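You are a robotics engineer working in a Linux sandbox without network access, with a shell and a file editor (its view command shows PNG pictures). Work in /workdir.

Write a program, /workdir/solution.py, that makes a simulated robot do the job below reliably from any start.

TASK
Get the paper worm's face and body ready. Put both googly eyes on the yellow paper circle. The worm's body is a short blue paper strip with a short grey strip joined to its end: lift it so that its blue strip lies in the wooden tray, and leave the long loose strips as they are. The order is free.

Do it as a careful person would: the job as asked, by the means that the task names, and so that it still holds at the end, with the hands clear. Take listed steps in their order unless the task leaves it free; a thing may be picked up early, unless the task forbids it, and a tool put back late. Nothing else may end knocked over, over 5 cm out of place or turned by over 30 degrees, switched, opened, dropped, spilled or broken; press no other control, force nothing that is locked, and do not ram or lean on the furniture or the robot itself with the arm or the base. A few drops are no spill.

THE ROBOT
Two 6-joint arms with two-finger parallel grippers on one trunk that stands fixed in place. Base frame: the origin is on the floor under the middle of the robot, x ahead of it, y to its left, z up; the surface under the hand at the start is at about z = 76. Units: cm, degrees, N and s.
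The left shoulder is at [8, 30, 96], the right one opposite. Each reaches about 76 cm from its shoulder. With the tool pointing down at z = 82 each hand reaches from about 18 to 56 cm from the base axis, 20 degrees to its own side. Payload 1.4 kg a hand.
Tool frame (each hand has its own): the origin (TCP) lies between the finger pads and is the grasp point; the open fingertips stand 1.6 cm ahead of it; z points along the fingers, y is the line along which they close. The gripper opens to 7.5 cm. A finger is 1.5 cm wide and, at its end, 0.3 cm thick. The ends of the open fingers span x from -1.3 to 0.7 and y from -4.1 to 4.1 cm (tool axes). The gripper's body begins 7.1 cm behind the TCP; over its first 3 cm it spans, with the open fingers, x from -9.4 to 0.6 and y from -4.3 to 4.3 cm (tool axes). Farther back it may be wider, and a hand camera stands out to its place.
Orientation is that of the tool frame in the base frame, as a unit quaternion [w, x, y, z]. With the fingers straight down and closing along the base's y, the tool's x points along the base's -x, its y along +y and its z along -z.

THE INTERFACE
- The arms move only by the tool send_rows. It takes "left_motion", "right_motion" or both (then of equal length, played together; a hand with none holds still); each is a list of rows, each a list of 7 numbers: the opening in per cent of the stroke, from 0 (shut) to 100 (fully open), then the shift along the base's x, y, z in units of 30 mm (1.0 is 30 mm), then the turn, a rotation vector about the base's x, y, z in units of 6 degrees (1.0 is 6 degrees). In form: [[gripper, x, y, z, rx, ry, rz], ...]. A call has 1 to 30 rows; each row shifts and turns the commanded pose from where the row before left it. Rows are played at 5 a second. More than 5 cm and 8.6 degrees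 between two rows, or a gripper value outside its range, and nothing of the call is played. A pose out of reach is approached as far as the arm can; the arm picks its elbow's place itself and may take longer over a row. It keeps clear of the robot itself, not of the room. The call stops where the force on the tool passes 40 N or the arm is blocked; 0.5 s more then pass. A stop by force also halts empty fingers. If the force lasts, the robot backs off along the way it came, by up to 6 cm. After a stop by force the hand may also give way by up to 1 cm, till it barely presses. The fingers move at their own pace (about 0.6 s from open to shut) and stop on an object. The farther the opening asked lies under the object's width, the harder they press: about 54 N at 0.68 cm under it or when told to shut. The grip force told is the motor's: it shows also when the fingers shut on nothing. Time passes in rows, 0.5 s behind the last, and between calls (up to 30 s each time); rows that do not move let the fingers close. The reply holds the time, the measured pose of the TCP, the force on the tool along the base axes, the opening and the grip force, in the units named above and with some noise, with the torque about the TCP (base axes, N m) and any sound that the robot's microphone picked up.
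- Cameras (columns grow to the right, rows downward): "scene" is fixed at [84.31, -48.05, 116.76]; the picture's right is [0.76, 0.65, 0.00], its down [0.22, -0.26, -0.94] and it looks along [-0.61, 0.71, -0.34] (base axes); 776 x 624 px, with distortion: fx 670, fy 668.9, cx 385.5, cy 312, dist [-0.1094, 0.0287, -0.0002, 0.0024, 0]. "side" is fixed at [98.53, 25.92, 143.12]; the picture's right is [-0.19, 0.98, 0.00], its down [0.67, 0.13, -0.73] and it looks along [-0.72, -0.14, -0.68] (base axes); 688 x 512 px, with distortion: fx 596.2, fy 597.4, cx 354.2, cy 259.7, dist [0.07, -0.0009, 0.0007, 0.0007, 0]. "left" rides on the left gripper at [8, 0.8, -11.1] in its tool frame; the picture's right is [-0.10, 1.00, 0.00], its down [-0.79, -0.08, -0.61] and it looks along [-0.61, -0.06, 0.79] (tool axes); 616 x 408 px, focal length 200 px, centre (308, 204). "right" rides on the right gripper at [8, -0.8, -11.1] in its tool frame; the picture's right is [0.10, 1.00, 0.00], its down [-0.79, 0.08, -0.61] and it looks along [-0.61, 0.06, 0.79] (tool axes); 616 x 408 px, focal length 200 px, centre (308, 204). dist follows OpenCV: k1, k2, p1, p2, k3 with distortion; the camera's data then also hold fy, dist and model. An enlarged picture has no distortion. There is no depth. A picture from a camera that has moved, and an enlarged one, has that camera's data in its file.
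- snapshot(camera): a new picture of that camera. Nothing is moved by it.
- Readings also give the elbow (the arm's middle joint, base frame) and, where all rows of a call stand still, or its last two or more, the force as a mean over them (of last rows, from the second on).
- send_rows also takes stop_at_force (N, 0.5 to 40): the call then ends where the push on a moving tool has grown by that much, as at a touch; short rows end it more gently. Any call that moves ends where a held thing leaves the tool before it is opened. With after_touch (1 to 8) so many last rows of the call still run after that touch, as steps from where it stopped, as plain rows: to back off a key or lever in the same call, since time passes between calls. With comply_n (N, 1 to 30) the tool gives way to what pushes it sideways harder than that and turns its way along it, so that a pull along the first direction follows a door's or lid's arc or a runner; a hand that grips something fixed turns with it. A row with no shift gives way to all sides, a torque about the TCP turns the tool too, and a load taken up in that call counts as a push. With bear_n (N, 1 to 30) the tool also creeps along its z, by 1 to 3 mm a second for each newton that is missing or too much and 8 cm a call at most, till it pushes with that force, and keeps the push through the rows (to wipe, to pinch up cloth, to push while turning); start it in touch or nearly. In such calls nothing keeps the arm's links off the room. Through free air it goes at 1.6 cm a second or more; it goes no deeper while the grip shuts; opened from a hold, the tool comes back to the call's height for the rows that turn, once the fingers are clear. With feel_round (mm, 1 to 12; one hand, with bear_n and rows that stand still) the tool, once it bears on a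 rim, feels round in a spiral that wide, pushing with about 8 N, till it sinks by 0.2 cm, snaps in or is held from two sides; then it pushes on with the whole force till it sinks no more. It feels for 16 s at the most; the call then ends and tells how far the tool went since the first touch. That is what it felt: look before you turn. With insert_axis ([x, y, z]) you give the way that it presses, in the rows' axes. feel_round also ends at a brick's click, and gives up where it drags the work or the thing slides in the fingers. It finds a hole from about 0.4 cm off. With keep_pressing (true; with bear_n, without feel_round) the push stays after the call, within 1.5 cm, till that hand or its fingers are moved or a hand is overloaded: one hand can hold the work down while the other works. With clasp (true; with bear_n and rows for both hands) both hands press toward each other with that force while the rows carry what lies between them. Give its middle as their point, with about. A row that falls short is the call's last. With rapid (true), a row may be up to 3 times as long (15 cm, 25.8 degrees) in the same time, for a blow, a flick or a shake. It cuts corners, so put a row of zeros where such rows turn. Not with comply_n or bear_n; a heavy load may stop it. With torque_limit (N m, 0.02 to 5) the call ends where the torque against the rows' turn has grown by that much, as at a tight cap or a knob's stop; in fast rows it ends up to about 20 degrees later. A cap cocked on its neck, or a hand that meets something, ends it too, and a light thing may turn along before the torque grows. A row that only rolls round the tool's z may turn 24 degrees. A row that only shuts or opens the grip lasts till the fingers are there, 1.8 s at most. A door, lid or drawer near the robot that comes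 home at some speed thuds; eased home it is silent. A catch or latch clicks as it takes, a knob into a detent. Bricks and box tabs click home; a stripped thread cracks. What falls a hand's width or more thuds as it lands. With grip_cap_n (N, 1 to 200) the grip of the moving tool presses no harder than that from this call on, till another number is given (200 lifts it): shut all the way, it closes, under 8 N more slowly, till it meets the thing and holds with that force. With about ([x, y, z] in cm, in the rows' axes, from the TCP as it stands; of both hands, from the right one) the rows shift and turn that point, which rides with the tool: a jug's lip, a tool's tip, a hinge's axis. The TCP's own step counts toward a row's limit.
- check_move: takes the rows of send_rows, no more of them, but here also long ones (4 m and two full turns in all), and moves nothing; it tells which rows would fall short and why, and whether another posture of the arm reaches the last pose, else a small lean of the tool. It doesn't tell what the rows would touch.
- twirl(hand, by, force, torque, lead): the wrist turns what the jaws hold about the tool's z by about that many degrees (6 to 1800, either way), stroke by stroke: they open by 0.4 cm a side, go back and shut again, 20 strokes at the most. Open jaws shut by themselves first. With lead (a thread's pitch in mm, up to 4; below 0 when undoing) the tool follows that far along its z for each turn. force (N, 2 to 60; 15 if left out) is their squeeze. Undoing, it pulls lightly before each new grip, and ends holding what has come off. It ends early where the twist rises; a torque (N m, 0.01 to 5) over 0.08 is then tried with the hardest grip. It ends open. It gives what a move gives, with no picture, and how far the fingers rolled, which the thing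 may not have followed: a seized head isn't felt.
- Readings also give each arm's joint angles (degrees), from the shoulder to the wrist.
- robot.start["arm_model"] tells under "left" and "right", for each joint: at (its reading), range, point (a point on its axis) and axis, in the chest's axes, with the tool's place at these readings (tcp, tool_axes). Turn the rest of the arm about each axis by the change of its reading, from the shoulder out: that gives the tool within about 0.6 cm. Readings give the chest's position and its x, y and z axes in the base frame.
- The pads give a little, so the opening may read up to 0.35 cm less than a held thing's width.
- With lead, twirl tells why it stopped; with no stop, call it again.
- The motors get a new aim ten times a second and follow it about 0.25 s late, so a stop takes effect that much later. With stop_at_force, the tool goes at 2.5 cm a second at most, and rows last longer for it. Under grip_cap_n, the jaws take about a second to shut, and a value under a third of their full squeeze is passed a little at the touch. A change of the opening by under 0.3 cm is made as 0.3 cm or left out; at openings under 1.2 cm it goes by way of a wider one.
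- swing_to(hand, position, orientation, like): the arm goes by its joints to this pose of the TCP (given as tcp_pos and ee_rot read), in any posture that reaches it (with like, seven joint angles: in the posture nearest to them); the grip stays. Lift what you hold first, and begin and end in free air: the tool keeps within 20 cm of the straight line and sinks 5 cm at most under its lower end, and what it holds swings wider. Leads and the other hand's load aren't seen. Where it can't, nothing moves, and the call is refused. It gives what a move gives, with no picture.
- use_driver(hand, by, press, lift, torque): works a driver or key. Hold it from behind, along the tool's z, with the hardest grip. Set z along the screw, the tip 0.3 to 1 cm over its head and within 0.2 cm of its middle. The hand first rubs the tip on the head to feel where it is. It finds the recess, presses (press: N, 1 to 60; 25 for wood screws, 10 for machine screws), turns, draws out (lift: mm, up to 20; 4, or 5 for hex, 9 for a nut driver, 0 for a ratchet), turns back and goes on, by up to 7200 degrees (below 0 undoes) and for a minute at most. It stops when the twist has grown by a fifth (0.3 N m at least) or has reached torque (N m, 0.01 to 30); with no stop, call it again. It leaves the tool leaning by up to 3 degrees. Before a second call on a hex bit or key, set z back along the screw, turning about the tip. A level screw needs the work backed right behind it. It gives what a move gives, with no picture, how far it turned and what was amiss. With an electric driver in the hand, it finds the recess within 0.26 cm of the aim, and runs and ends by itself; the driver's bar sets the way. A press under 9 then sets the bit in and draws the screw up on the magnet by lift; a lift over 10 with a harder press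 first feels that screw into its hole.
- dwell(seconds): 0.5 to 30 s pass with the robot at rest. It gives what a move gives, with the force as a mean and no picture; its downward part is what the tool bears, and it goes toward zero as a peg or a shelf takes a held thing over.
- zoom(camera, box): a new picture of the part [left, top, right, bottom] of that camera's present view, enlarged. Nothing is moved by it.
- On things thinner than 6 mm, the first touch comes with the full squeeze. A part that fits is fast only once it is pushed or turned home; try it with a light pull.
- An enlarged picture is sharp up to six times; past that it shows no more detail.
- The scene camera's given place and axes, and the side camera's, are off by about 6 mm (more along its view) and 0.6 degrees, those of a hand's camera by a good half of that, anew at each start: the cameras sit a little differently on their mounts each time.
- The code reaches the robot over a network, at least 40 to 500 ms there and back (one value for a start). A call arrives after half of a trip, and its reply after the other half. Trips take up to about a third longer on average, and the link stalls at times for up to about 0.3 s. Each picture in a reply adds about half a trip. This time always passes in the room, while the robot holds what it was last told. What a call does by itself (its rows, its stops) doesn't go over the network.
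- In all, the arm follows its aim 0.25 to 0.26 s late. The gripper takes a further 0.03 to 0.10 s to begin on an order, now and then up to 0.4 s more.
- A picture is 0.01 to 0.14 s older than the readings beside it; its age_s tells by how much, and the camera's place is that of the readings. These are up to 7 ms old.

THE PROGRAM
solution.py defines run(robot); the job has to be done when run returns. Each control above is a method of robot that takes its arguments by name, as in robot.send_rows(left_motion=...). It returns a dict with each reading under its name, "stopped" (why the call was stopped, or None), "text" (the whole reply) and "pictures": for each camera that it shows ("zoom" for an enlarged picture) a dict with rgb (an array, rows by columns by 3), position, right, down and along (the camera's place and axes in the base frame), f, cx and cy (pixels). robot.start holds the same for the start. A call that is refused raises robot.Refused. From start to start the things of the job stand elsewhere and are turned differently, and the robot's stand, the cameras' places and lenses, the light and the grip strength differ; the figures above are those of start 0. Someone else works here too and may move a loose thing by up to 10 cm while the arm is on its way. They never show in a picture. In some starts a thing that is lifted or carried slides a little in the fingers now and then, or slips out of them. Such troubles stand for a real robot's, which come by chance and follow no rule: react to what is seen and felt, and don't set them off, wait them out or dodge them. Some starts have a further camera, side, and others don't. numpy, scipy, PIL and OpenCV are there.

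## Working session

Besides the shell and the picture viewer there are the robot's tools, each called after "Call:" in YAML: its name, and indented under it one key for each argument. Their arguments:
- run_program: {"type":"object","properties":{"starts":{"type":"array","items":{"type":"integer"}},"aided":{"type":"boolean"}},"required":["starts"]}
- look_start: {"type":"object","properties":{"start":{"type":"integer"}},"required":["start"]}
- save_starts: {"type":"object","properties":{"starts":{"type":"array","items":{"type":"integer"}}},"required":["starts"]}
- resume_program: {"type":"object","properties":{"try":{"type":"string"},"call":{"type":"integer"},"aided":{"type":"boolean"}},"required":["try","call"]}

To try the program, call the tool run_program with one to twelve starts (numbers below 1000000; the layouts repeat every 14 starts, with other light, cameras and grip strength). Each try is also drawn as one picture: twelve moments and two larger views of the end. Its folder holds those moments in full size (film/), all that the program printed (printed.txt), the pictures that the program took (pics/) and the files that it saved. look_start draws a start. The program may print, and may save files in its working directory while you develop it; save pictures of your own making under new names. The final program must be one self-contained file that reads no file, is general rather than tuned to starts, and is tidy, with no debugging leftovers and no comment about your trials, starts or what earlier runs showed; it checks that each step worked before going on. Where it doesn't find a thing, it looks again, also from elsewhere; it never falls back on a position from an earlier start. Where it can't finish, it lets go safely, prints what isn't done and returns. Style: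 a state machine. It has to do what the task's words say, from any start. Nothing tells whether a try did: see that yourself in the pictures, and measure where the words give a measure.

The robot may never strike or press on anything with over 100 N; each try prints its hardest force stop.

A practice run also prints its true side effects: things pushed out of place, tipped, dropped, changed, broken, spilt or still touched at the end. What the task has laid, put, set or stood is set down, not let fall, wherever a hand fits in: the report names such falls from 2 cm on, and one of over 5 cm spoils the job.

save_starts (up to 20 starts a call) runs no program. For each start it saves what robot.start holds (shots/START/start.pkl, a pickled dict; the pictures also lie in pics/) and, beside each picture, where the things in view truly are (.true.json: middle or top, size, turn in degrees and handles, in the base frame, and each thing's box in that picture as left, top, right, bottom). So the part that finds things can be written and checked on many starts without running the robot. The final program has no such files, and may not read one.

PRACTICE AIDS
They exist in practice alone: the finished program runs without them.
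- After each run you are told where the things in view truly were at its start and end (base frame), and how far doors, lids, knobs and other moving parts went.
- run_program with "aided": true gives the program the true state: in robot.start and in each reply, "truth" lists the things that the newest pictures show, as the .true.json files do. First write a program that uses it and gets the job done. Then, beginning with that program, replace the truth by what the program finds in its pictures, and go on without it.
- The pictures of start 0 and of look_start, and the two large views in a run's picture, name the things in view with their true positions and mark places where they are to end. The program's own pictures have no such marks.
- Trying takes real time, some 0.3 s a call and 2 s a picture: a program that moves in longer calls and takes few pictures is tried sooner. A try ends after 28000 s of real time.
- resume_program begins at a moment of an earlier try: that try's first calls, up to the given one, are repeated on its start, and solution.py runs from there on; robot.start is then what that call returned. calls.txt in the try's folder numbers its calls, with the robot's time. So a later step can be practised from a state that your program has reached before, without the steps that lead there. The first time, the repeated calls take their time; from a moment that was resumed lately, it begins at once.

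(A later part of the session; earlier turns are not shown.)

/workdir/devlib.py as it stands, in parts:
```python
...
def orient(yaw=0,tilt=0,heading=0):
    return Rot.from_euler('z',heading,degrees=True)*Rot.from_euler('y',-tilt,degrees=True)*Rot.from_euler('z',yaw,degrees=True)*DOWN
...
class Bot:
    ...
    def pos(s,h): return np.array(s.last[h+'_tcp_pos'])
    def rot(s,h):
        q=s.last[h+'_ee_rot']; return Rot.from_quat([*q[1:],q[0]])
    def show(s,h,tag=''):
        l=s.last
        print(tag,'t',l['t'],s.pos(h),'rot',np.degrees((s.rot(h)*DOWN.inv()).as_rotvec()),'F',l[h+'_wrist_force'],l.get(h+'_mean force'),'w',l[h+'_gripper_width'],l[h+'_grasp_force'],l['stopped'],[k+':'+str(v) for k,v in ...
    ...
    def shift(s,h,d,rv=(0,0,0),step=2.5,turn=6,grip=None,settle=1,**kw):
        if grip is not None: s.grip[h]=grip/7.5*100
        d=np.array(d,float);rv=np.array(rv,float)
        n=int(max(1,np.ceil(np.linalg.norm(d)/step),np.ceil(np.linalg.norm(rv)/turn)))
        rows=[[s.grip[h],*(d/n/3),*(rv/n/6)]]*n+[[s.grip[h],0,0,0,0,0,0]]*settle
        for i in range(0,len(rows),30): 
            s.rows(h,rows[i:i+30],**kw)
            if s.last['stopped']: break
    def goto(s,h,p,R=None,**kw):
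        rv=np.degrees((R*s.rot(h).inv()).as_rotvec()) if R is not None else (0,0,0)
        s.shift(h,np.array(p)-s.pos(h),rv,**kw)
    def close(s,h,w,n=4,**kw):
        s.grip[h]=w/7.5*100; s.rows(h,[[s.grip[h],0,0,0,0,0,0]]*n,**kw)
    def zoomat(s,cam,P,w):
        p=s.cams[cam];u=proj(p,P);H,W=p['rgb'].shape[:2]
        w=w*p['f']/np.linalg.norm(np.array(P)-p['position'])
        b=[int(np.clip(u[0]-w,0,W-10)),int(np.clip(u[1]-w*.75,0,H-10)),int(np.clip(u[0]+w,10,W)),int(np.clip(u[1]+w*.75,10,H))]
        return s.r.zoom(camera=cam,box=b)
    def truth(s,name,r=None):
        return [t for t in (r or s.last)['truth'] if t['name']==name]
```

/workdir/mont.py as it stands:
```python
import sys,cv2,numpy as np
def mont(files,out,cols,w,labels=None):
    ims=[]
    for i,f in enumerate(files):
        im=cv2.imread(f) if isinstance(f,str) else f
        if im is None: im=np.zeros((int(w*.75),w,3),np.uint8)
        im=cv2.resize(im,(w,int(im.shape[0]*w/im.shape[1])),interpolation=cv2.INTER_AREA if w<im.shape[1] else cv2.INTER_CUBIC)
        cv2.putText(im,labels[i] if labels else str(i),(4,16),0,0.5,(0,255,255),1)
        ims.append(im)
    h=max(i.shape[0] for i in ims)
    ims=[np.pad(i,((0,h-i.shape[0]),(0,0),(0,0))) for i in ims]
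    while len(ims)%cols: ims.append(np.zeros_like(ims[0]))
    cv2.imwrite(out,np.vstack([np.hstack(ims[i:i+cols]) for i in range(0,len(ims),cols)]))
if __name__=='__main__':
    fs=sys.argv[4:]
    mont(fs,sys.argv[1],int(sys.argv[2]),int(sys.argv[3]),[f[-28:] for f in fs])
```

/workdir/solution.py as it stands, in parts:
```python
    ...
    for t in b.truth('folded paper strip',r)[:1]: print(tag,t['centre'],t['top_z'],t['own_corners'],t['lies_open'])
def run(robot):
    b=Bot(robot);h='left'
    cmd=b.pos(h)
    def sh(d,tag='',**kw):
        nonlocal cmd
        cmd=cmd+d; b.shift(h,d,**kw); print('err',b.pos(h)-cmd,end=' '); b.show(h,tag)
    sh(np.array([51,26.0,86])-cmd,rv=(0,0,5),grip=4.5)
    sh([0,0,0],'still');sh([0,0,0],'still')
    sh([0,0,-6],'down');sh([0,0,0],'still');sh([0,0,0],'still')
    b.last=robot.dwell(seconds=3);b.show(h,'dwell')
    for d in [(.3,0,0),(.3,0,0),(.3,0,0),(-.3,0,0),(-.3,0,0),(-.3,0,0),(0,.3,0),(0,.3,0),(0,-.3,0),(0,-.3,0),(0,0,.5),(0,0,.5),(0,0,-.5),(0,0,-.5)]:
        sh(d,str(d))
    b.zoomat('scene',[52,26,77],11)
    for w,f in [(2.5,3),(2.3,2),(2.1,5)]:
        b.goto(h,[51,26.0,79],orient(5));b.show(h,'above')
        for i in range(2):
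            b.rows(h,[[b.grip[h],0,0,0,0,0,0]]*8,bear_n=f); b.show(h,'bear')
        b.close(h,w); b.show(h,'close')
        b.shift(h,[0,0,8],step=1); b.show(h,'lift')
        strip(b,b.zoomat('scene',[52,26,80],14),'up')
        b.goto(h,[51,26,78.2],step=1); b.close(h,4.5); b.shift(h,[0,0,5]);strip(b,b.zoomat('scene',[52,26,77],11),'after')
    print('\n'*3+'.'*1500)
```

```bash
cd /workdir; cut -c1-250 runs/005_start9/printed.txt | grep -v '^\.\.\.'; python3 mont.py v/a.png 4 480 runs/005_start9/pics/*zoom.png
```

```text
err [0.01 0.18 0.4 ]  t 3.5 [51.01 26.18 86.4 ] rot [-0.57 -0.92  4.24] F [-7.9, 1.5, -0.1] None w 4.49 0.0 None []
err [0.01 0.18 0.41] still t 4.6 [51.01 26.18 86.41] rot [-0.57 -0.92  4.24] F [-8.2, 1.0, -1.8] [-8.08, 0.9, -0.97] w 4.49 0.2 None []
err [0.01 0.18 0.41] still t 5.7 [51.01 26.18 86.41] rot [-0.57 -0.92  4.24] F [-8.7, 1.4, -0.6] [-8.26, 0.93, -1.29] w 4.49 0.1 None []
err [0.17 0.16 0.57] down t 7.2 [51.17 26.16 80.57] rot [-0.57 -0.8   4.24] F [-7.3, 1.2, 1.4] None w 4.49 0.1 None []
err [0.19 0.14 0.59] still t 8.3 [51.19 26.14 80.59] rot [-0.57 -0.92  4.24] F [-3.3, 0.5, 0.9] [-3.42, 0.64, 0.8] w 4.49 0.1 None []
err [0.19 0.14 0.59] still t 9.4 [51.19 26.14 80.59] rot [-0.57 -0.92  4.24] F [-3.3, -0.1, 1.7] [-3.47, 0.43, 0.67] w 4.49 0.0 None []
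dwell t 13.1 [51.19 26.14 80.59] rot [-0.57 -0.92  4.24] F [-2.8, 0.7, 0.6] [-3.4, 0.4, 1.01] w 4.49 0.0 None []
err [0.03 0.12 0.25] (0.3, 0, 0) t 14.2 [51.33 26.12 80.25] rot [-0.57 -0.57  4.24] F [-6.3, -0.1, 0.6] None w 4.49 0.2 None []
err [0.18 0.12 0.35] (0.3, 0, 0) t 15.3 [51.78 26.12 80.35] rot [-0.57 -0.92  4.13] F [-8.1, 0.9, 1.0] None w 4.49 0.1 None []
err [0.21 0.05 0.28] (0.3, 0, 0) t 16.5 [52.11 26.05 80.28] rot [-0.57 -0.8   4.13] F [-8.0, 0.9, -0.2] None w 4.49 0.0 None []
err [-0.09  0.11 -0.34] (-0.3, 0, 0) t 17.6 [51.51 26.11 79.66] rot [-0.46  0.23  4.24] F [5.2, -0.2, -0.8] None w 4.49 0.0 None []
err [-0.17  0.08 -0.69] (-0.3, 0, 0) t 18.7 [51.13 26.08 79.31] rot [-0.46  0.69  4.24] F [11.0, 0.1, -0.7] None w 4.49 0.0 None []
err [-0.23  0.1  -0.69] (-0.3, 0, 0) t 19.8 [50.77 26.1  79.31] rot [-0.46  0.8   4.24] F [10.6, -0.8, -0.9] None w 4.49 0.1 None []
err [-0.2  -0.09 -0.74] (0, 0.3, 0) t 20.9 [50.8  26.21 79.26] rot [-0.46  0.8   4.36] F [6.7, -0.1, -1.3] None w 4.49 0.0 None []
err [-0.2  -0.26 -0.72] (0, 0.3, 0) t 22.0 [50.8  26.34 79.28] rot [-0.46  0.8   4.36] F [5.8, -0.8, -1.3] None w 4.49 0.1 None []
err [-0.25 -0.05 -0.71] (0, -0.3, 0) t 23.1 [50.75 26.25 79.29] rot [-0.46  0.8   4.36] F [3.3, -0.3, 0.0] None w 4.49 0.1 None []
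err [-0.25  0.11 -0.73] (0, -0.3, 0) t 24.3 [50.75 26.11 79.27] rot [-0.46  0.8   4.36] F [4.4, -0.5, -1.0] None w 4.49 0.1 None []
err [-0.37  0.07 -0.97] (0, 0, 0.5) t 25.4 [50.63 26.07 79.53] rot [-0.34  0.92  4.36] F [0.9, 1.4, -1.0] None w 4.49 0.0 None []
err [-0.4   0.08 -1.  ] (0, 0, 0.5) t 26.5 [50.6  26.08 80.  ] rot [-0.34  0.92  4.36] F [-1.1, 0.5, -3.1] None w 4.49 0.1 None []
err [-0.26  0.06 -0.57] (0, 0, -0.5) t 27.6 [50.74 26.06 79.93] rot [-0.46  0.57  4.36] F [5.7, -0.6, -0.5] None w 4.49 0.1 None []
err [-0.13  0.05 -0.3 ] (0, 0, -0.5) t 28.7 [50.87 26.05 79.7 ] rot [-0.46  0.34  4.24] F [5.6, -0.3, 0.8] None w 4.49 0.1 None []
above t 30.2 [51.19 25.87 79.37] rot [-0.23 -0.57  4.93] F [1.6, -0.3, 0.8] None w 4.49 0.0 None []
bear t 32.5 [51.36 25.82 77.55] rot [-0.23 -1.26  4.93] F [-6.8, 1.3, 2.3] [-0.19, 0.4, 2.49] w 4.49 0.1 None []
bear t 34.8 [51.43 25.85 77.51] rot [-0.23 -1.26  4.93] F [-1.8, 1.1, 4.0] [-1.72, 0.73, 4.74] w 4.49 0.1 None []
close t 36.5 [51.44 25.75 77.48] rot [-0.46 -1.26  5.27] F [-6.0, 0.3, 4.5] [-6.97, 0.5, 4.71] w 2.52 1.3 None []
lift t 39.0 [50.77 25.75 82.91] rot [-0.11  1.03  5.16] F [0.0, 0.9, -1.5] None w 2.51 0.4 None []
up [53.4, 26.2, 80.6] 82.4 [[43.2, 24.2, 80.8], [57.2, 25.1, 78.9], [60.6, 28.0, 77.9], [43.0, 26.9, 81.6]] 0.87
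after [54.5, 26.3, 76.4] 76.9 [[43.7, 24.2, 76.0], [59.0, 25.4, 76.2], [62.4, 28.5, 76.3], [43.7, 26.9, 76.1]] 0.95
above t 45.9 [51.12 25.99 79.92] rot [-0.11 -0.57  5.16] F [4.4, -0.5, 0.7] None w 4.49 0.0 None []
bear t 48.2 [51.41 26.   78.19] rot [-0.11 -1.6   5.04] F [-0.2, 0.1, 2.8] [0.59, -0.19, 1.71] w 4.49 0.1 None []
bear t 50.5 [51.54 25.95 77.53] rot [-0.23 -1.95  5.04] F [-0.1, 0.8, 4.2] [-1.31, 0.15, 3.47] w 4.49 0.0 None []
close t 52.2 [51.54 25.9  77.52] rot [-0.34 -1.95  5.04] F [-5.5, 0.2, 3.2] [-5.37, 0.13, 3.66] w 2.31 0.8 None []
lift t 54.7 [50.88 25.97 83.29] rot [-0.11  0.23  5.16] F [0.1, -1.0, -1.1] None w 2.3 0.2 None []
up [53.4, 26.1, 80.8] 82.6 [[43.1, 24.4, 81.3], [57.1, 25.0, 78.9], [60.6, 27.8, 78.1], [43.2, 27.1, 81.3]] 0.87
after [54.2, 26.2, 76.4] 76.9 [[43.4, 24.2, 76.0], [58.7, 25.2, 76.2], [62.1, 28.3, 76.3], [43.4, 26.9, 76.1]] 0.96
above t 61.8 [51.57 25.97 80.78] rot [-0.23 -1.6   4.81] F [-2.9, -0.5, 1.4] None w 4.49 0.2 None []
bear t 64.1 [51.6  25.95 78.3 ] rot [-0.11 -1.49  4.81] F [-0.9, -0.2, 2.5] [-1.23, -0.13, 2.39] w 4.49 0.1 None []
bear t 66.4 [51.69 25.99 77.49] rot [-0.11 -1.49  4.81] F [-0.4, 0.0, 5.8] [-1.06, 0.03, 4.35] w 4.49 0.1 None []
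close t 68.1 [51.74 25.95 77.48] rot [-0.34 -1.83  4.81] F [5.7, -1.1, 6.4] [5.66, -0.84, 5.74] w 2.16 2.4 None []
lift t 70.0 [50.86 25.94 78.49] rot [-0.23  0.34  4.7 ] F [0.4, 0.0, 0.2] None w 2.1 0.0 stopped in row 4 (left hand): the held thing left the tool; the commanded pose is now the measured one ['stopped in row 4 (left hand):the held thing left the too
up [53.3, 26.3, 77.1] 78.2 [[42.7, 24.6, 76.1], [57.6, 25.2, 76.3], [61.1, 28.3, 76.2], [42.8, 27.3, 76.5]] 0.87
after [53.3, 26.3, 76.4] 76.9 [[42.5, 24.6, 76.0], [57.8, 25.2, 76.2], [61.3, 28.2, 76.3], [42.6, 27.3, 76.1]] 0.93
```

View /workdir/v/a.png

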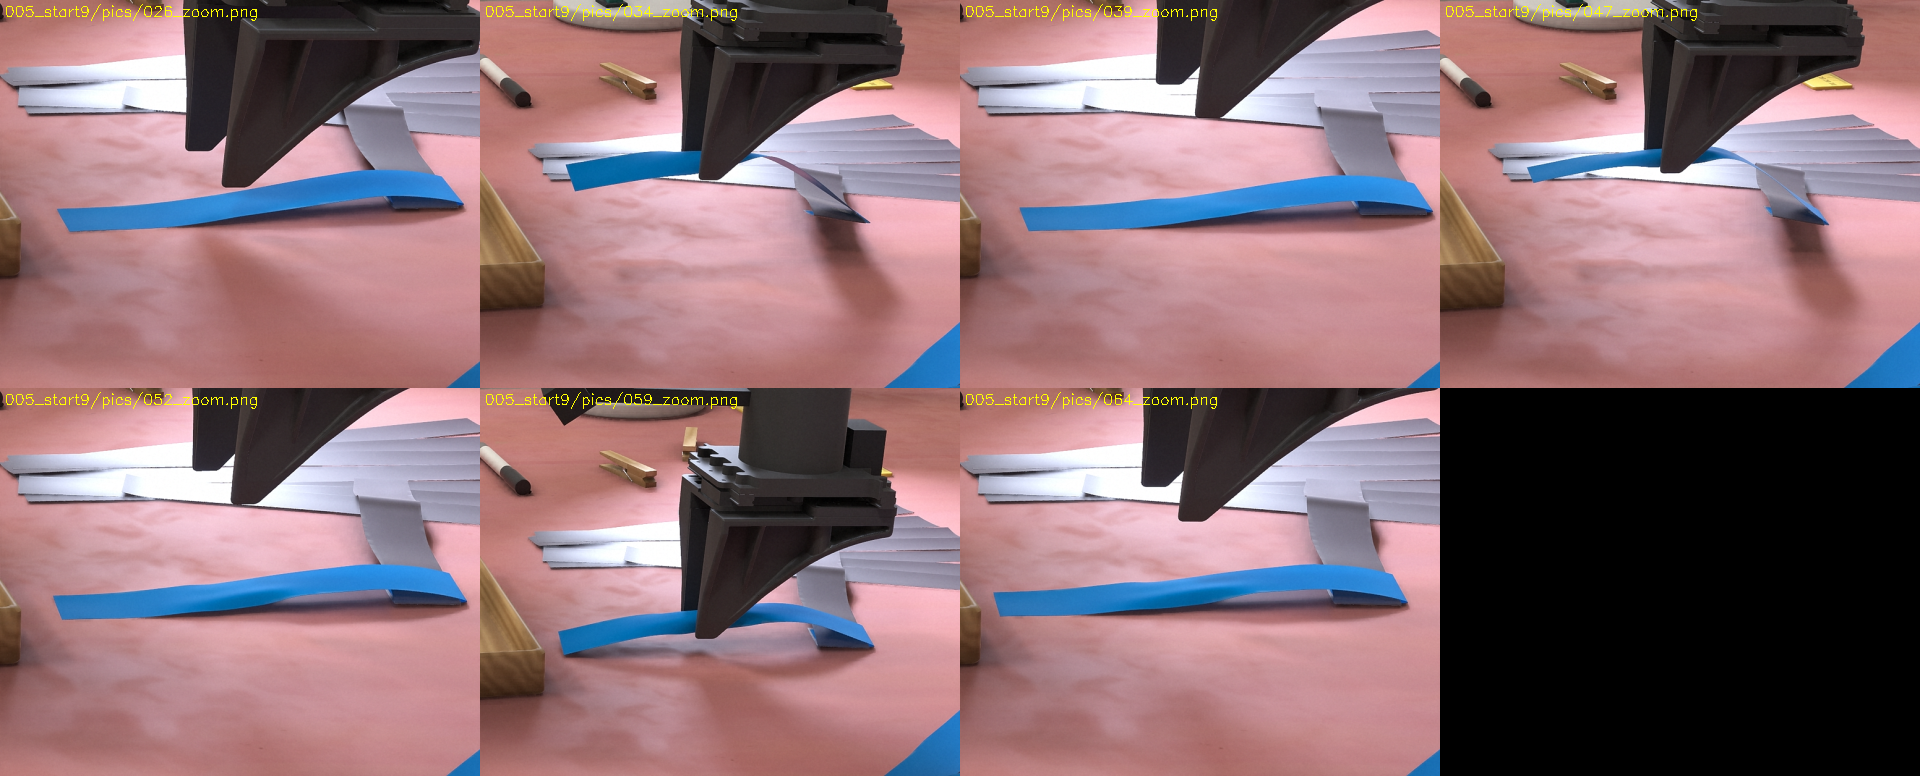

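```bash
cd /workdir; cat > exp.py <<'E'
def strip(b,r,tag):
    for t in b.truth('folded paper strip',r): print(tag,t['centre'],t['top_z'],t['own_corners'],t['lies_open'])
def run(robot):
    b=Bot(robot);h='left'
    az=-70;w=2.2
    R=orient(90,58,az);d=np.array([np.cos(np.radians(az)),np.sin(np.radians(az)),0])
    tip=lambda w:R.apply([-.3,w/2,1.6])
    edge=np.array([55.5,28.1,76.3])
    def views(tag):
        robot.zoom(camera=h,box=[208,100,408,260]); strip(b,b.zoomat('scene',[54,27,78],12),tag)
    b.goto(h,[45,32,95],orient(45,20,-30),grip=w)
    b.goto(h,edge-2*d-tip(w)+[0,0,8],R);b.show(h)
    robot.snapshot(camera=h)
    b.goto(h,edge-2*d-tip(w)+[0,0,2],R);b.show(h)
    for i in range(8):
        b.shift(h,[0,0,-.5]); b.show(h,'down'); 
        if b.last[h+'_wrist_force'][2]>3.5: break
    print('tip',b.pos(h)+tip(w));views('down')
    b.shift(h,2*d,step=.5);b.show(h,'in');print('tip',b.pos(h)+tip(w));views('in1')
    b.shift(h,1.3*d,step=.5);b.show(h,'in');print('tip',b.pos(h)+tip(w));views('in2')
    b.close(h,0,n=8,grip_cap_n=10);b.show(h,'closed');views('closed')
    b.shift(h,[0,0,9],step=1);b.show(h,'lift');views('lift')
    b.goto(h,b.pos(h),orient(90,40,az),turn=3);b.show(h,'steep');views('steep')
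    b.goto(h,edge-tip(0)+[0,0,1.5],step=1);b.show(h,'low');views('low')
    b.close(h,2);b.shift(h,-4*d+[0,0,2],step=1);b.shift(h,[0,0,6]);views('after')
E
cat >> devlib.py <<'E'
def run(robot):
    try: main(robot)
    finally: print('\n'+' '*1600+'.')
E
sed -i 's/^def run(robot)/def main(robot)/' exp.py; cat devlib.py exp.py > solution.py
```

```text
(no output)
```

Call:
run_program:
  starts: [9]
  aided: true

```text
start 9: the program ran to its end; ended at 38 s after 35 calls; force stops 0; side effects: none; picture: runs/006_start9/film.png
truly, at the start (base frame, cm): googly eye middle [24.0, 17.0, 76.2], turned -90.0 degrees; paper circle middle [33.0, 13.0, 76.0], its own corners [[31.1, 14.9, 76.0], [31.1, 11.1, 76.0], [34.9, 11.1, 76.0], [34.9, 14.9, 76.0]], 100% lying open; googly eye middle [24.0, 9.0, 76.2], turned -90.0 degrees; folded paper strip middle [54.4, 26.8, 76.4], its own corners [[43.7, 24.1, 76.0], [58.9, 26.1, 76.2], [62.1, 29.5, 76.3], [43.6, 26.8, 76.1]], 94% lying open; wooden tray top [32.9, 28.4, 76.5], turned -84.0 degrees; wooden tray middle [32.9, 28.4, 77.2], turned -84.0 degrees; glue cap middle [54.0, -7.0, 83.4], turned -90.0 degrees; glue stick middle [54.0, -7.0, 80.3], turned -90.0 degrees; glue stick knob middle [54.0, -7.0, 76.6], turned to -0.0 degrees (shut 0.0, open 360.0); paper strip middle [58.7, 10.4, 76.1], its own corners [[68.0, 22.2, 76.1], [47.8, 0.4, 76.1], [49.6, -1.4, 76.1], [69.8, 20.5, 76.1]], 100% lying open; paper slip middle [46.5, -27.0, 76.0], its own corners [[42.4, -22.0, 76.0], [43.2, -32.5, 76.0], [50.6, -32.0, 76.0], [49.8, -21.5, 76.0]], 100% lying open; paper strip middle [63.6, 8.4, 76.1], its own corners [[71.6, 21.1, 76.3], [53.6, -2.6, 76.2], [55.6, -4.2, 76.1], [73.7, 19.4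, 76.0]], 100% lying open; pen cap middle [44.7, 60.5, 76.6], turned -171.0 degrees; jar cap middle [66.3, 6.4, 79.4], turned -90.0 degrees; jar cap middle [67.1, 3.4, 79.4], turned -90.0 degrees; paper strip middle [58.8, 40.9, 76.1], its own corners [[73.7, 39.6, 76.2], [44.4, 44.6, 76.2], [44.0, 41.9, 76.1], [73.2, 37.1, 76.1]], 100% lying open
truly, at the end (base frame, cm): googly eye middle [24.0, 17.0, 76.2], turned -90.0 degrees; paper circle middle [33.0, 13.0, 76.0], its own corners [[31.1, 14.9, 76.0], [31.1, 11.1, 76.0], [34.9, 11.1, 76.0], [34.9, 14.9, 76.0]], 100% lying open; googly eye middle [24.0, 9.0, 76.2], turned -90.0 degrees; folded paper strip middle [53.7, 26.0, 76.4], its own corners [[43.1, 23.0, 76.0], [58.3, 25.5, 76.2], [61.3, 29.0, 76.4], [42.9, 25.7, 76.1]], 94% lying open; wooden tray top [32.9, 28.4, 76.5], turned -84.0 degrees; folded paper strip middle [60.0, 33.3, 76.6], its own corners [[59.5, 41.6, 76.4], [58.1, 25.3, 76.2], [61.0, 29.0, 76.3], [62.8, 44.0, 76.0]], 92% lying open; paper strip middle [58.8, 40.9, 76.1], its own corners [[73.7, 39.6, 76.2], [44.4, 44.6, 76.2], [44.0, 41.9, 76.1], [73.2, 37.1, 76.1]], 100% lying open; paper strip middle [59.1, 41.8, 76.1], its own corners [[74.0, 42.8, 76.3], [44.3, 43.1, 76.1], [44.3, 40.5, 76.1], [74.0, 40.6, 76.2]], 100% lying open; paper strip middle [63.8, 38.2, 76.1], its own corners [[78.3, 35.2, 76.1], [50.1, 44.1, 76.4], [49.3, 41.2, 76.3], [77.5, 32.4, 76.1]], 100% lying open; paper strip middle [59.2, 44.9, 76.0], its own corners [[74.0, 46.5, 76.1], [44.3, 45.9, 76.1], [44.3, 43.3, 76.1], [74.0, 43.9, 76.1]], 100% lying open; paper strip middle [59.1, 47.4, 76.1], its own corners [[73.9, 48.8, 76.1], [44.2, 48.3, 76.2], [44.3, 45.7, 76.2], [74.1, 46.5, 76.1]], 100% lying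 open; paper strip middle [58.6, 48.2, 76.1], its own corners [[73.0, 51.2, 76.1], [43.7, 47.5, 76.1], [44.2, 44.9, 76.2], [73.6, 48.6, 76.0]], 100% lying open; paper strip middle [58.6, 50.0, 76.1], its own corners [[72.5, 54.8, 76.1], [44.0, 47.7, 76.1], [44.7, 45.2, 76.0], [73.1, 52.2, 76.1]], 100% lying open; wooden tray middle [32.9, 28.4, 77.2], turned -84.0 degrees; paper strip middle [58.7, 10.4, 76.1], its own corners [[68.0, 22.2, 76.1], [47.8, 0.4, 76.1], [49.6, -1.4, 76.1], [69.8, 20.5, 76.1]], 100% lying open; paper strip middle [64.3, 12.5, 76.1], its own corners [[73.7, 24.1, 76.2], [53.2, 2.6, 76.2], [55.1, 0.8, 76.1], [75.5, 22.2, 76.0]], 100% lying open
truly, parts that move: glue stick knob turns from 0 (shut) to 360 (open) degrees: -0 at the start, -0 to -0 on the way, -0 at the end
ep t 28.3 [55.07 27.63 85.08] rot [-39.6   -7.4   18.57] F [-1.0, -0.3, -2.2] None w 0.15 11.1 None []
steep [53.7, 27.0, 83.1] 85.1 [[43.0, 26.6, 82.6], [57.9, 26.5, 81.2], [61.1, 29.6, 82.3], [43.4, 28.4, 84.6]] 0.73
steep [59.7, 33.6, 81.0] 82.7 [[59.1, 40.7, 78.0], [57.7, 26.3, 81.1], [60.8, 29.6, 82.3], [62.4, 42.3, 76.1]] 0.82
low t 31.2 [55.24 29.06 80.24] rot [-39.37  -8.7   18.33] F [-0.5, 0.4, 2.4] None w 0.15 11.0 None []
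low [53.9, 28.2, 78.4] 80.3 [[43.2, 27.7, 77.6], [58.1, 27.7, 76.6], [61.4, 30.6, 77.9], [43.6, 29.5, 79.7]] 0.71
low [60.1, 34.6, 78.4] 80.8 [[59.4, 42.0, 77.7], [57.9, 27.5, 76.5], [61.1, 30.7, 77.9], [62.5, 44.0, 76.0]] 0.82
after [53.7, 26.0, 76.4] 76.9 [[43.1, 23.0, 76.0], [58.3, 25.5, 76.2], [61.3, 29.0, 76.4], [42.9, 25.7, 76.1]] 0.94
after [60.0, 33.3, 76.6] 77.6 [[59.5, 41.6, 76.4], [58.1, 25.3, 76.2], [61.0, 29.0, 76.3], [62.8, 44.0, 76.0]] 0.92

                                                                                                                                                                                                                                                                                                                                                                                                                                                                                                                                                                                                                                                                                                                                                                                                                                                                                                                                                                                                                                                                                                                                                                                                                                                                                                                                                                                                                                                                                                                                                                                                                                                                .
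```

```bash
cd /workdir; cut -c1-200 runs/006_start9/printed.txt | grep -v '^    '; python3 mont.py v/a.png 4 480 runs/006_start9/pics/*zoom.png
```

```text
 t 5.2 [54.53 30.63 86.18] rot [-56.98 -10.58  18.51] F [-4.4, -3.0, 0.7] None w 2.23 0.0 None []
 t 7.0 [54.32 30.62 80.25] rot [-57.73  -9.62  18.4 ] F [-8.1, -4.1, 2.5] None w 2.23 0.1 None []
down t 8.1 [54.24 30.63 79.79] rot [-57.72  -9.62  18.52] F [-4.0, -2.0, 2.2] None w 2.23 0.0 None []
down t 9.2 [54.15 30.62 79.17] rot [-57.73  -9.38  18.52] F [-4.1, -2.0, 1.0] None w 2.23 0.1 None []
down t 10.3 [54.21 30.69 78.75] rot [-57.72  -9.5   18.52] F [-3.3, -2.8, 2.3] None w 2.23 0.1 None []
down t 11.4 [54.2  30.65 78.24] rot [-57.73  -9.38  18.4 ] F [-6.1, -2.8, 1.8] None w 2.23 0.0 None []
down t 12.6 [54.21 30.65 77.95] rot [-57.99  -9.38  18.41] F [-6.5, -2.9, 2.7] None w 2.23 0.0 None []
down t 13.7 [54.24 30.65 77.9 ] rot [-58.5   -9.27  18.66] F [-4.4, -2.4, 4.1] None w 2.21 0.1 None []
tip [54.79 30.03 76.12]
down [54.4, 26.8, 76.4] 76.9 [[43.7, 24.1, 76.0], [58.9, 26.1, 76.2], [62.1, 29.4, 76.3], [43.6, 26.8, 76.1]] 0.94
down [61.0, 33.8, 76.3] 76.8 [[60.8, 42.2, 76.2], [58.8, 25.9, 76.2], [61.8, 29.5, 76.3], [64.2, 44.4, 76.1]] 0.95
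in t 16.0 [54.8  30.08 77.95] rot [-59.38  -9.29  20.64] F [1.1, 7.0, 3.3] None w 2.2 0.2 None []
tip [55.35 29.46 76.17]
in1 [54.5, 26.8, 76.4] 76.9 [[43.7, 24.3, 76.0], [59.0, 26.0, 76.2], [62.2, 29.3, 76.3], [43.7, 27.1, 76.1]] 0.94
in1 [61.2, 33.7, 76.2] 76.7 [[61.1, 42.1, 76.2], [58.8, 25.8, 76.2], [62.0, 29.3, 76.2], [64.6, 44.3, 76.2]] 0.96
in t 18.1 [55.57 29.08 77.99] rot [-59.39 -10.5   20.04] F [2.4, 6.9, 2.9] None w 2.2 0.1 None []
tip [56.12 28.46 76.21]
in2 [54.6, 26.3, 76.4] 76.9 [[43.8, 24.5, 76.0], [59.1, 25.2, 76.2], [62.6, 28.2, 76.3], [43.9, 27.2, 76.1]] 0.95
in2 [61.8, 32.7, 76.3] 76.7 [[62.2, 41.1, 76.2], [58.9, 25.0, 76.2], [62.3, 28.3, 76.2], [65.8, 43.1, 76.2]] 0.96
closed t 22.0 [55.52 27.51 77.35] rot [-58.4   -9.87  18.3 ] F [-0.6, -0.6, 0.6] [-0.3, 0.59, 1.22] w 0.15 10.8 None []
closed [54.6, 25.8, 76.5] 77.6 [[43.8, 24.2, 76.0], [59.1, 24.8, 76.1], [62.5, 27.9, 76.5], [43.9, 26.7, 77.2]] 0.88
closed [61.7, 32.3, 76.4] 77.2 [[62.1, 40.7, 76.3], [58.9, 24.6, 76.1], [62.2, 28.0, 76.4], [65.7, 42.7, 76.2]] 0.95
lift t 25.4 [54.99 27.38 85.02] rot [-58.49  -8.3   19.14] F [-0.6, 0.1, -2.7] None w 0.15 10.6 None []
lift [53.9, 26.2, 83.1] 85.1 [[43.5, 25.6, 81.6], [58.1, 25.2, 81.6], [61.2, 28.6, 82.0], [43.8, 27.9, 83.0]] 0.82
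lift [59.8, 32.6, 80.6] 82.3 [[59.2, 40.1, 77.6], [57.9, 25.0, 81.5], [60.9, 28.6, 82.0], [62.4, 42.1, 76.1]] 0.86
steep t 28.3 [55.07 27.63 85.08] rot [-39.6   -7.4   18.57] F [-1.0, -0.3, -2.2] None w 0.15 11.1 None []
steep [53.7, 27.0, 83.1] 85.1 [[43.0, 26.6, 82.6], [57.9, 26.5, 81.2], [61.1, 29.6, 82.3], [43.4, 28.4, 84.6]] 0.73
steep [59.7, 33.6, 81.0] 82.7 [[59.1, 40.7, 78.0], [57.7, 26.3, 81.1], [60.8, 29.6, 82.3], [62.4, 42.3, 76.1]] 0.82
low t 31.2 [55.24 29.06 80.24] rot [-39.37  -8.7   18.33] F [-0.5, 0.4, 2.4] None w 0.15 11.0 None []
low [53.9, 28.2, 78.4] 80.3 [[43.2, 27.7, 77.6], [58.1, 27.7, 76.6], [61.4, 30.6, 77.9], [43.6, 29.5, 79.7]] 0.71
low [60.1, 34.6, 78.4] 80.8 [[59.4, 42.0, 77.7], [57.9, 27.5, 76.5], [61.1, 30.7, 77.9], [62.5, 44.0, 76.0]] 0.82
after [53.7, 26.0, 76.4] 76.9 [[43.1, 23.0, 76.0], [58.3, 25.5, 76.2], [61.3, 29.0, 76.4], [42.9, 25.7, 76.1]] 0.94
after [60.0, 33.3, 76.6] 77.6 [[59.5, 41.6, 76.4], [58.1, 25.3, 76.2], [61.0, 29.0, 76.3], [62.8, 44.0, 76.0]] 0.92
```

View /workdir/v/a.png

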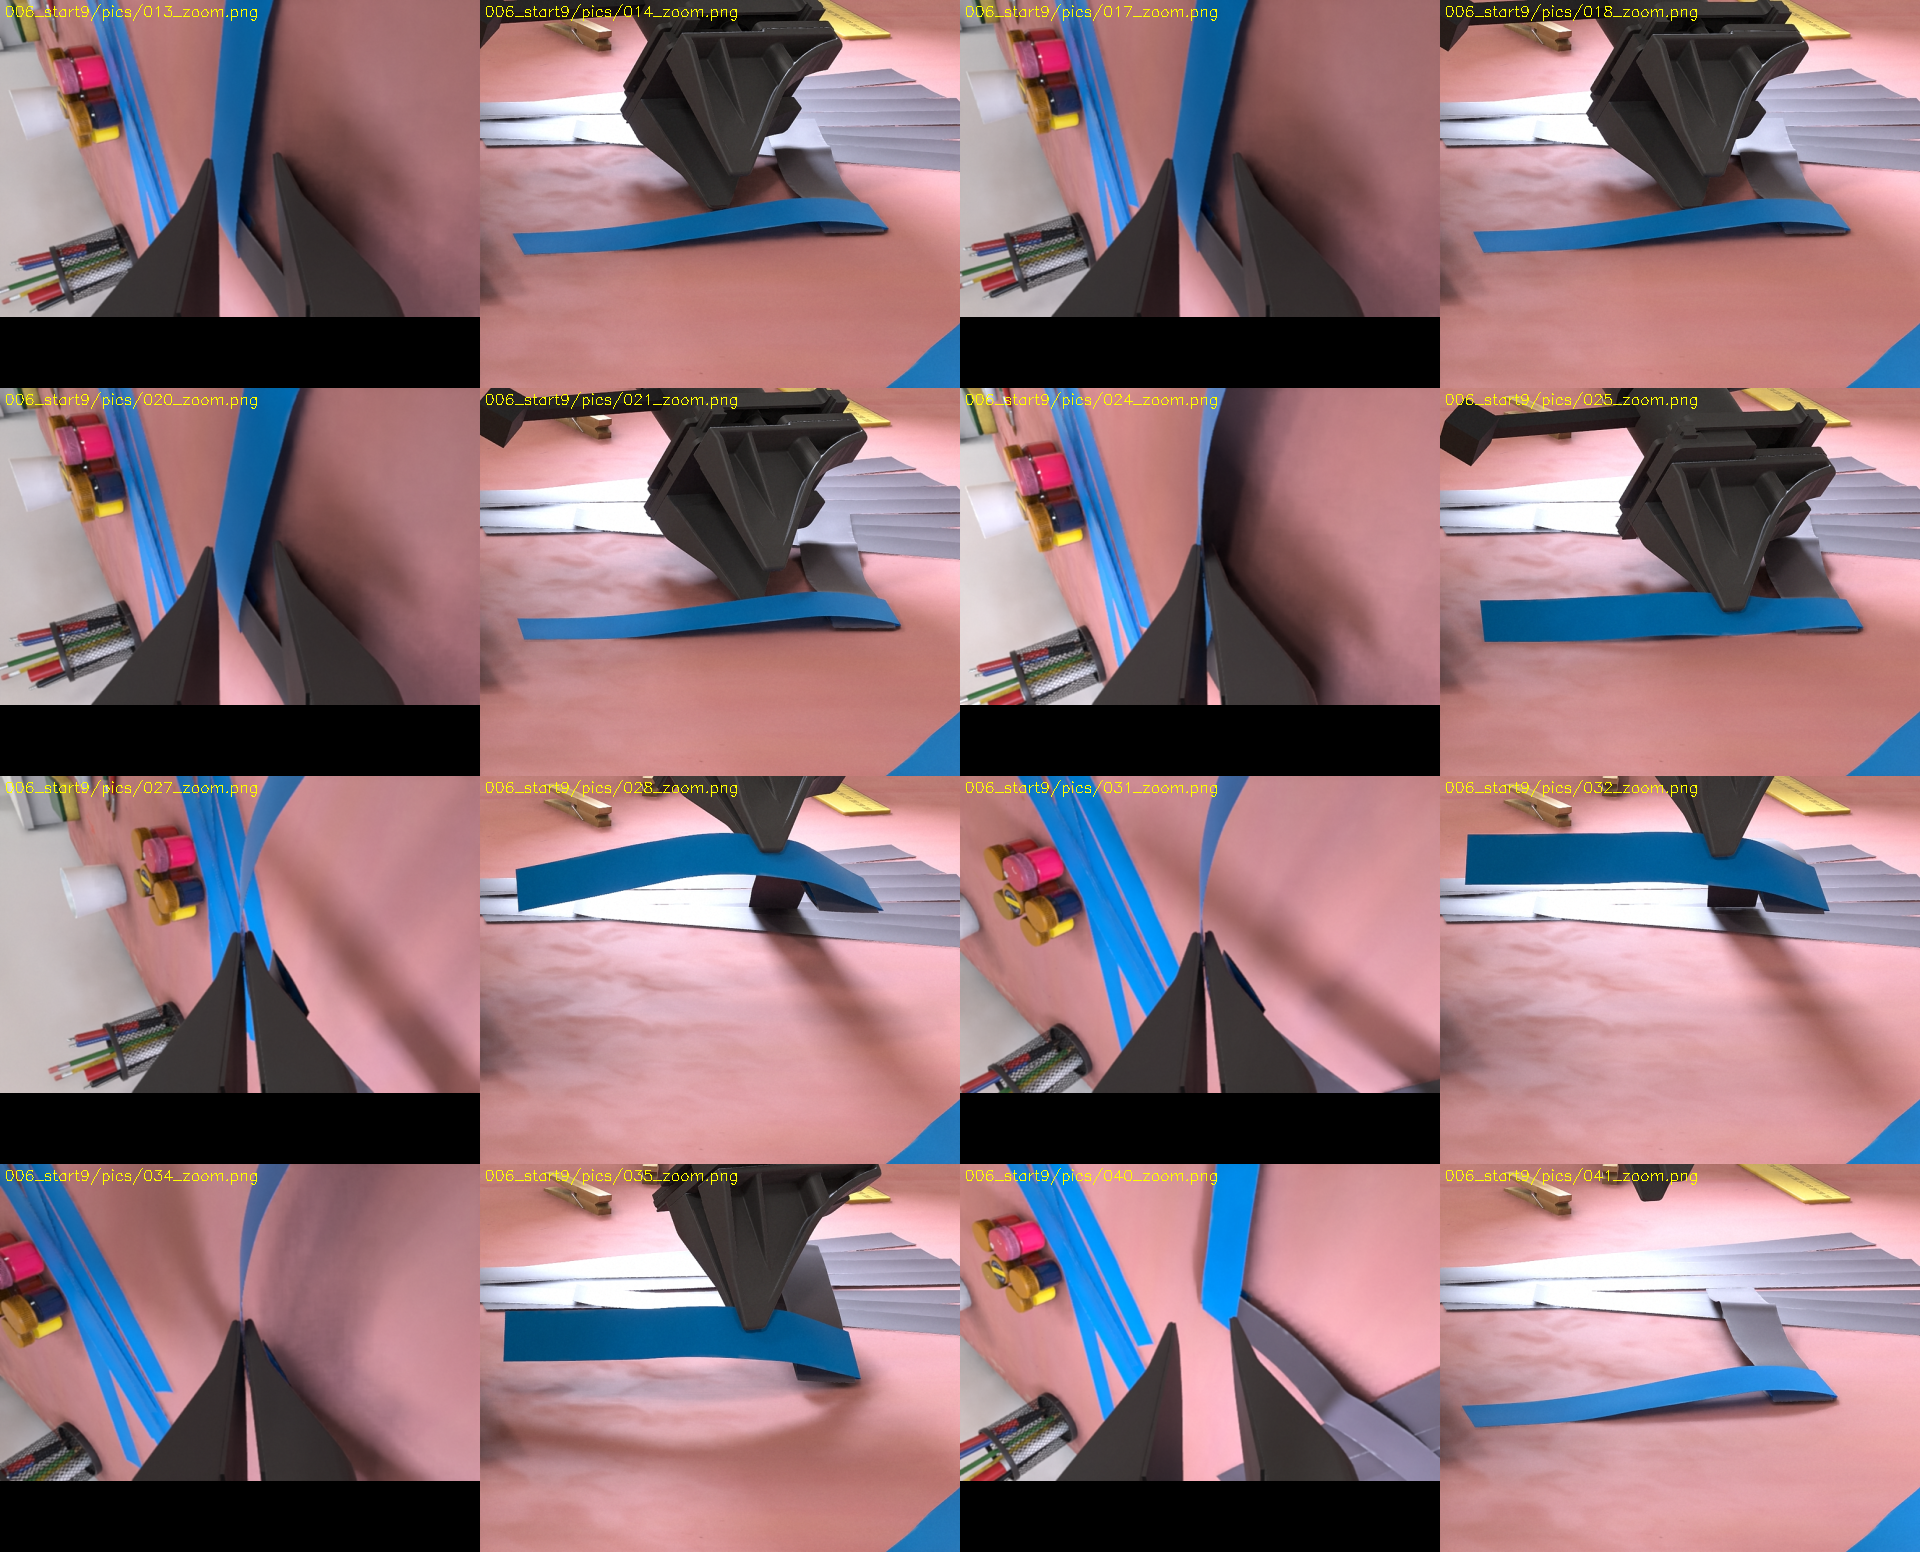

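```bash
cd /workdir; cat > exp.py <<'E'
import pickle
def main(robot):
    b=Bot(robot);log=[];rng=np.random.default_rng(1)
    T={}
    for t in robot.start['truth']: T.setdefault(t['name'],[]).append(t)
    c=np.array(T['paper circle'][0]['centre']);tr=np.array([t for t in T['wooden tray'] if 'centre' in t][0]['centre'])
    cmd={h:[b.pos(h),b.rot(h)] for h in('left','right')}
    def go(h,p,R,pic=True,grip=None):
        P0,R0=cmd[h]
        b.shift(h,np.array(p)-P0,np.degrees((R*R0.inv()).as_rotvec()),grip=grip)
        cmd[h]=[np.array(p,float),R]
        e={'h':h,'cmd':(np.array(p,float),R.as_quat()),'last':{k:v for k,v in b.last.items() if k!='truth'}}
        if b.last['stopped'] or 'short' in b.last['text']: print(h,p,b.last['text'][-300:])
        if pic:
            r=robot.snapshot(camera=h);e['pic']=r['pictures'][h];e['truth']=r['truth']
        log.append(e)
    go('right',[30,-30,98],orient(),False)
    h='left'
    up=lambda p,z:np.array([p[0],p[1],z])
    go(h,up(c,95)+[0,10,0],orient(0,0,0))
    go(h,up(c,86)+[0,8,0],orient(0,0,0),grip=4)
    for i in range(6): go(h,up(c,86)+[0,8,0]+rng.normal(size=3)*1.5,Rot.from_rotvec(rng.normal(size=3)*.05)*orient(),False)
    go(h,up(c,86)+[0,8,0],orient(0,0,45))
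    go(h,up(c,86)+[0,8,0],orient(0,0,-45))
    go(h,up(c,86)+[0,8,0],orient(0,0,-90))
    go(h,up(tr,88)+[4,0,0],orient(90,45,-70))
    go(h,up(tr,88)+[4,0,0],orient(90,45,-20))
    go(h,up(tr,88)+[4,0,0],orient(90,45,20))
    go(h,up(tr,88)+[4,0,0],orient(0,20,0))
    go(h,up(c,88)+[15,14,0],orient(0,30,0))
    go(h,up(c,86)+[22,15,0],orient(90,50,-45))
    for i in range(6): go(h,up(c,86)+[20,15,0]+rng.normal(size=3)*1.2,Rot.from_rotvec(rng.normal(size=3)*.05)*orient(90,50,-45),False)
    go(h,[35,35,98],orient(),False)
    h='right'
    go(h,up(c,95)+[-8,0,0],orient(0,0,0))
    go(h,up(c,84)+[-5,-2,0],orient(0,0,0),grip=4)
    for i in range(6): go(h,up(c,86)+[-6,-2,0]+rng.normal(size=3)*1.2,Rot.from_rotvec(rng.normal(size=3)*.05)*orient(),False)
    go(h,up(c,84)+[-5,-2,0],orient(0,0,45))
    go(h,up(c,84)+[-5,-2,0],orient(0,0,90))
    go(h,up(c,90)+[-5,5,0],orient(0,20,60))
    pickle.dump({'log':log,'start':robot.start},open('log.pkl','wb'))
E
cat devlib.py exp.py > solution.py
```

```text
(no output)
```

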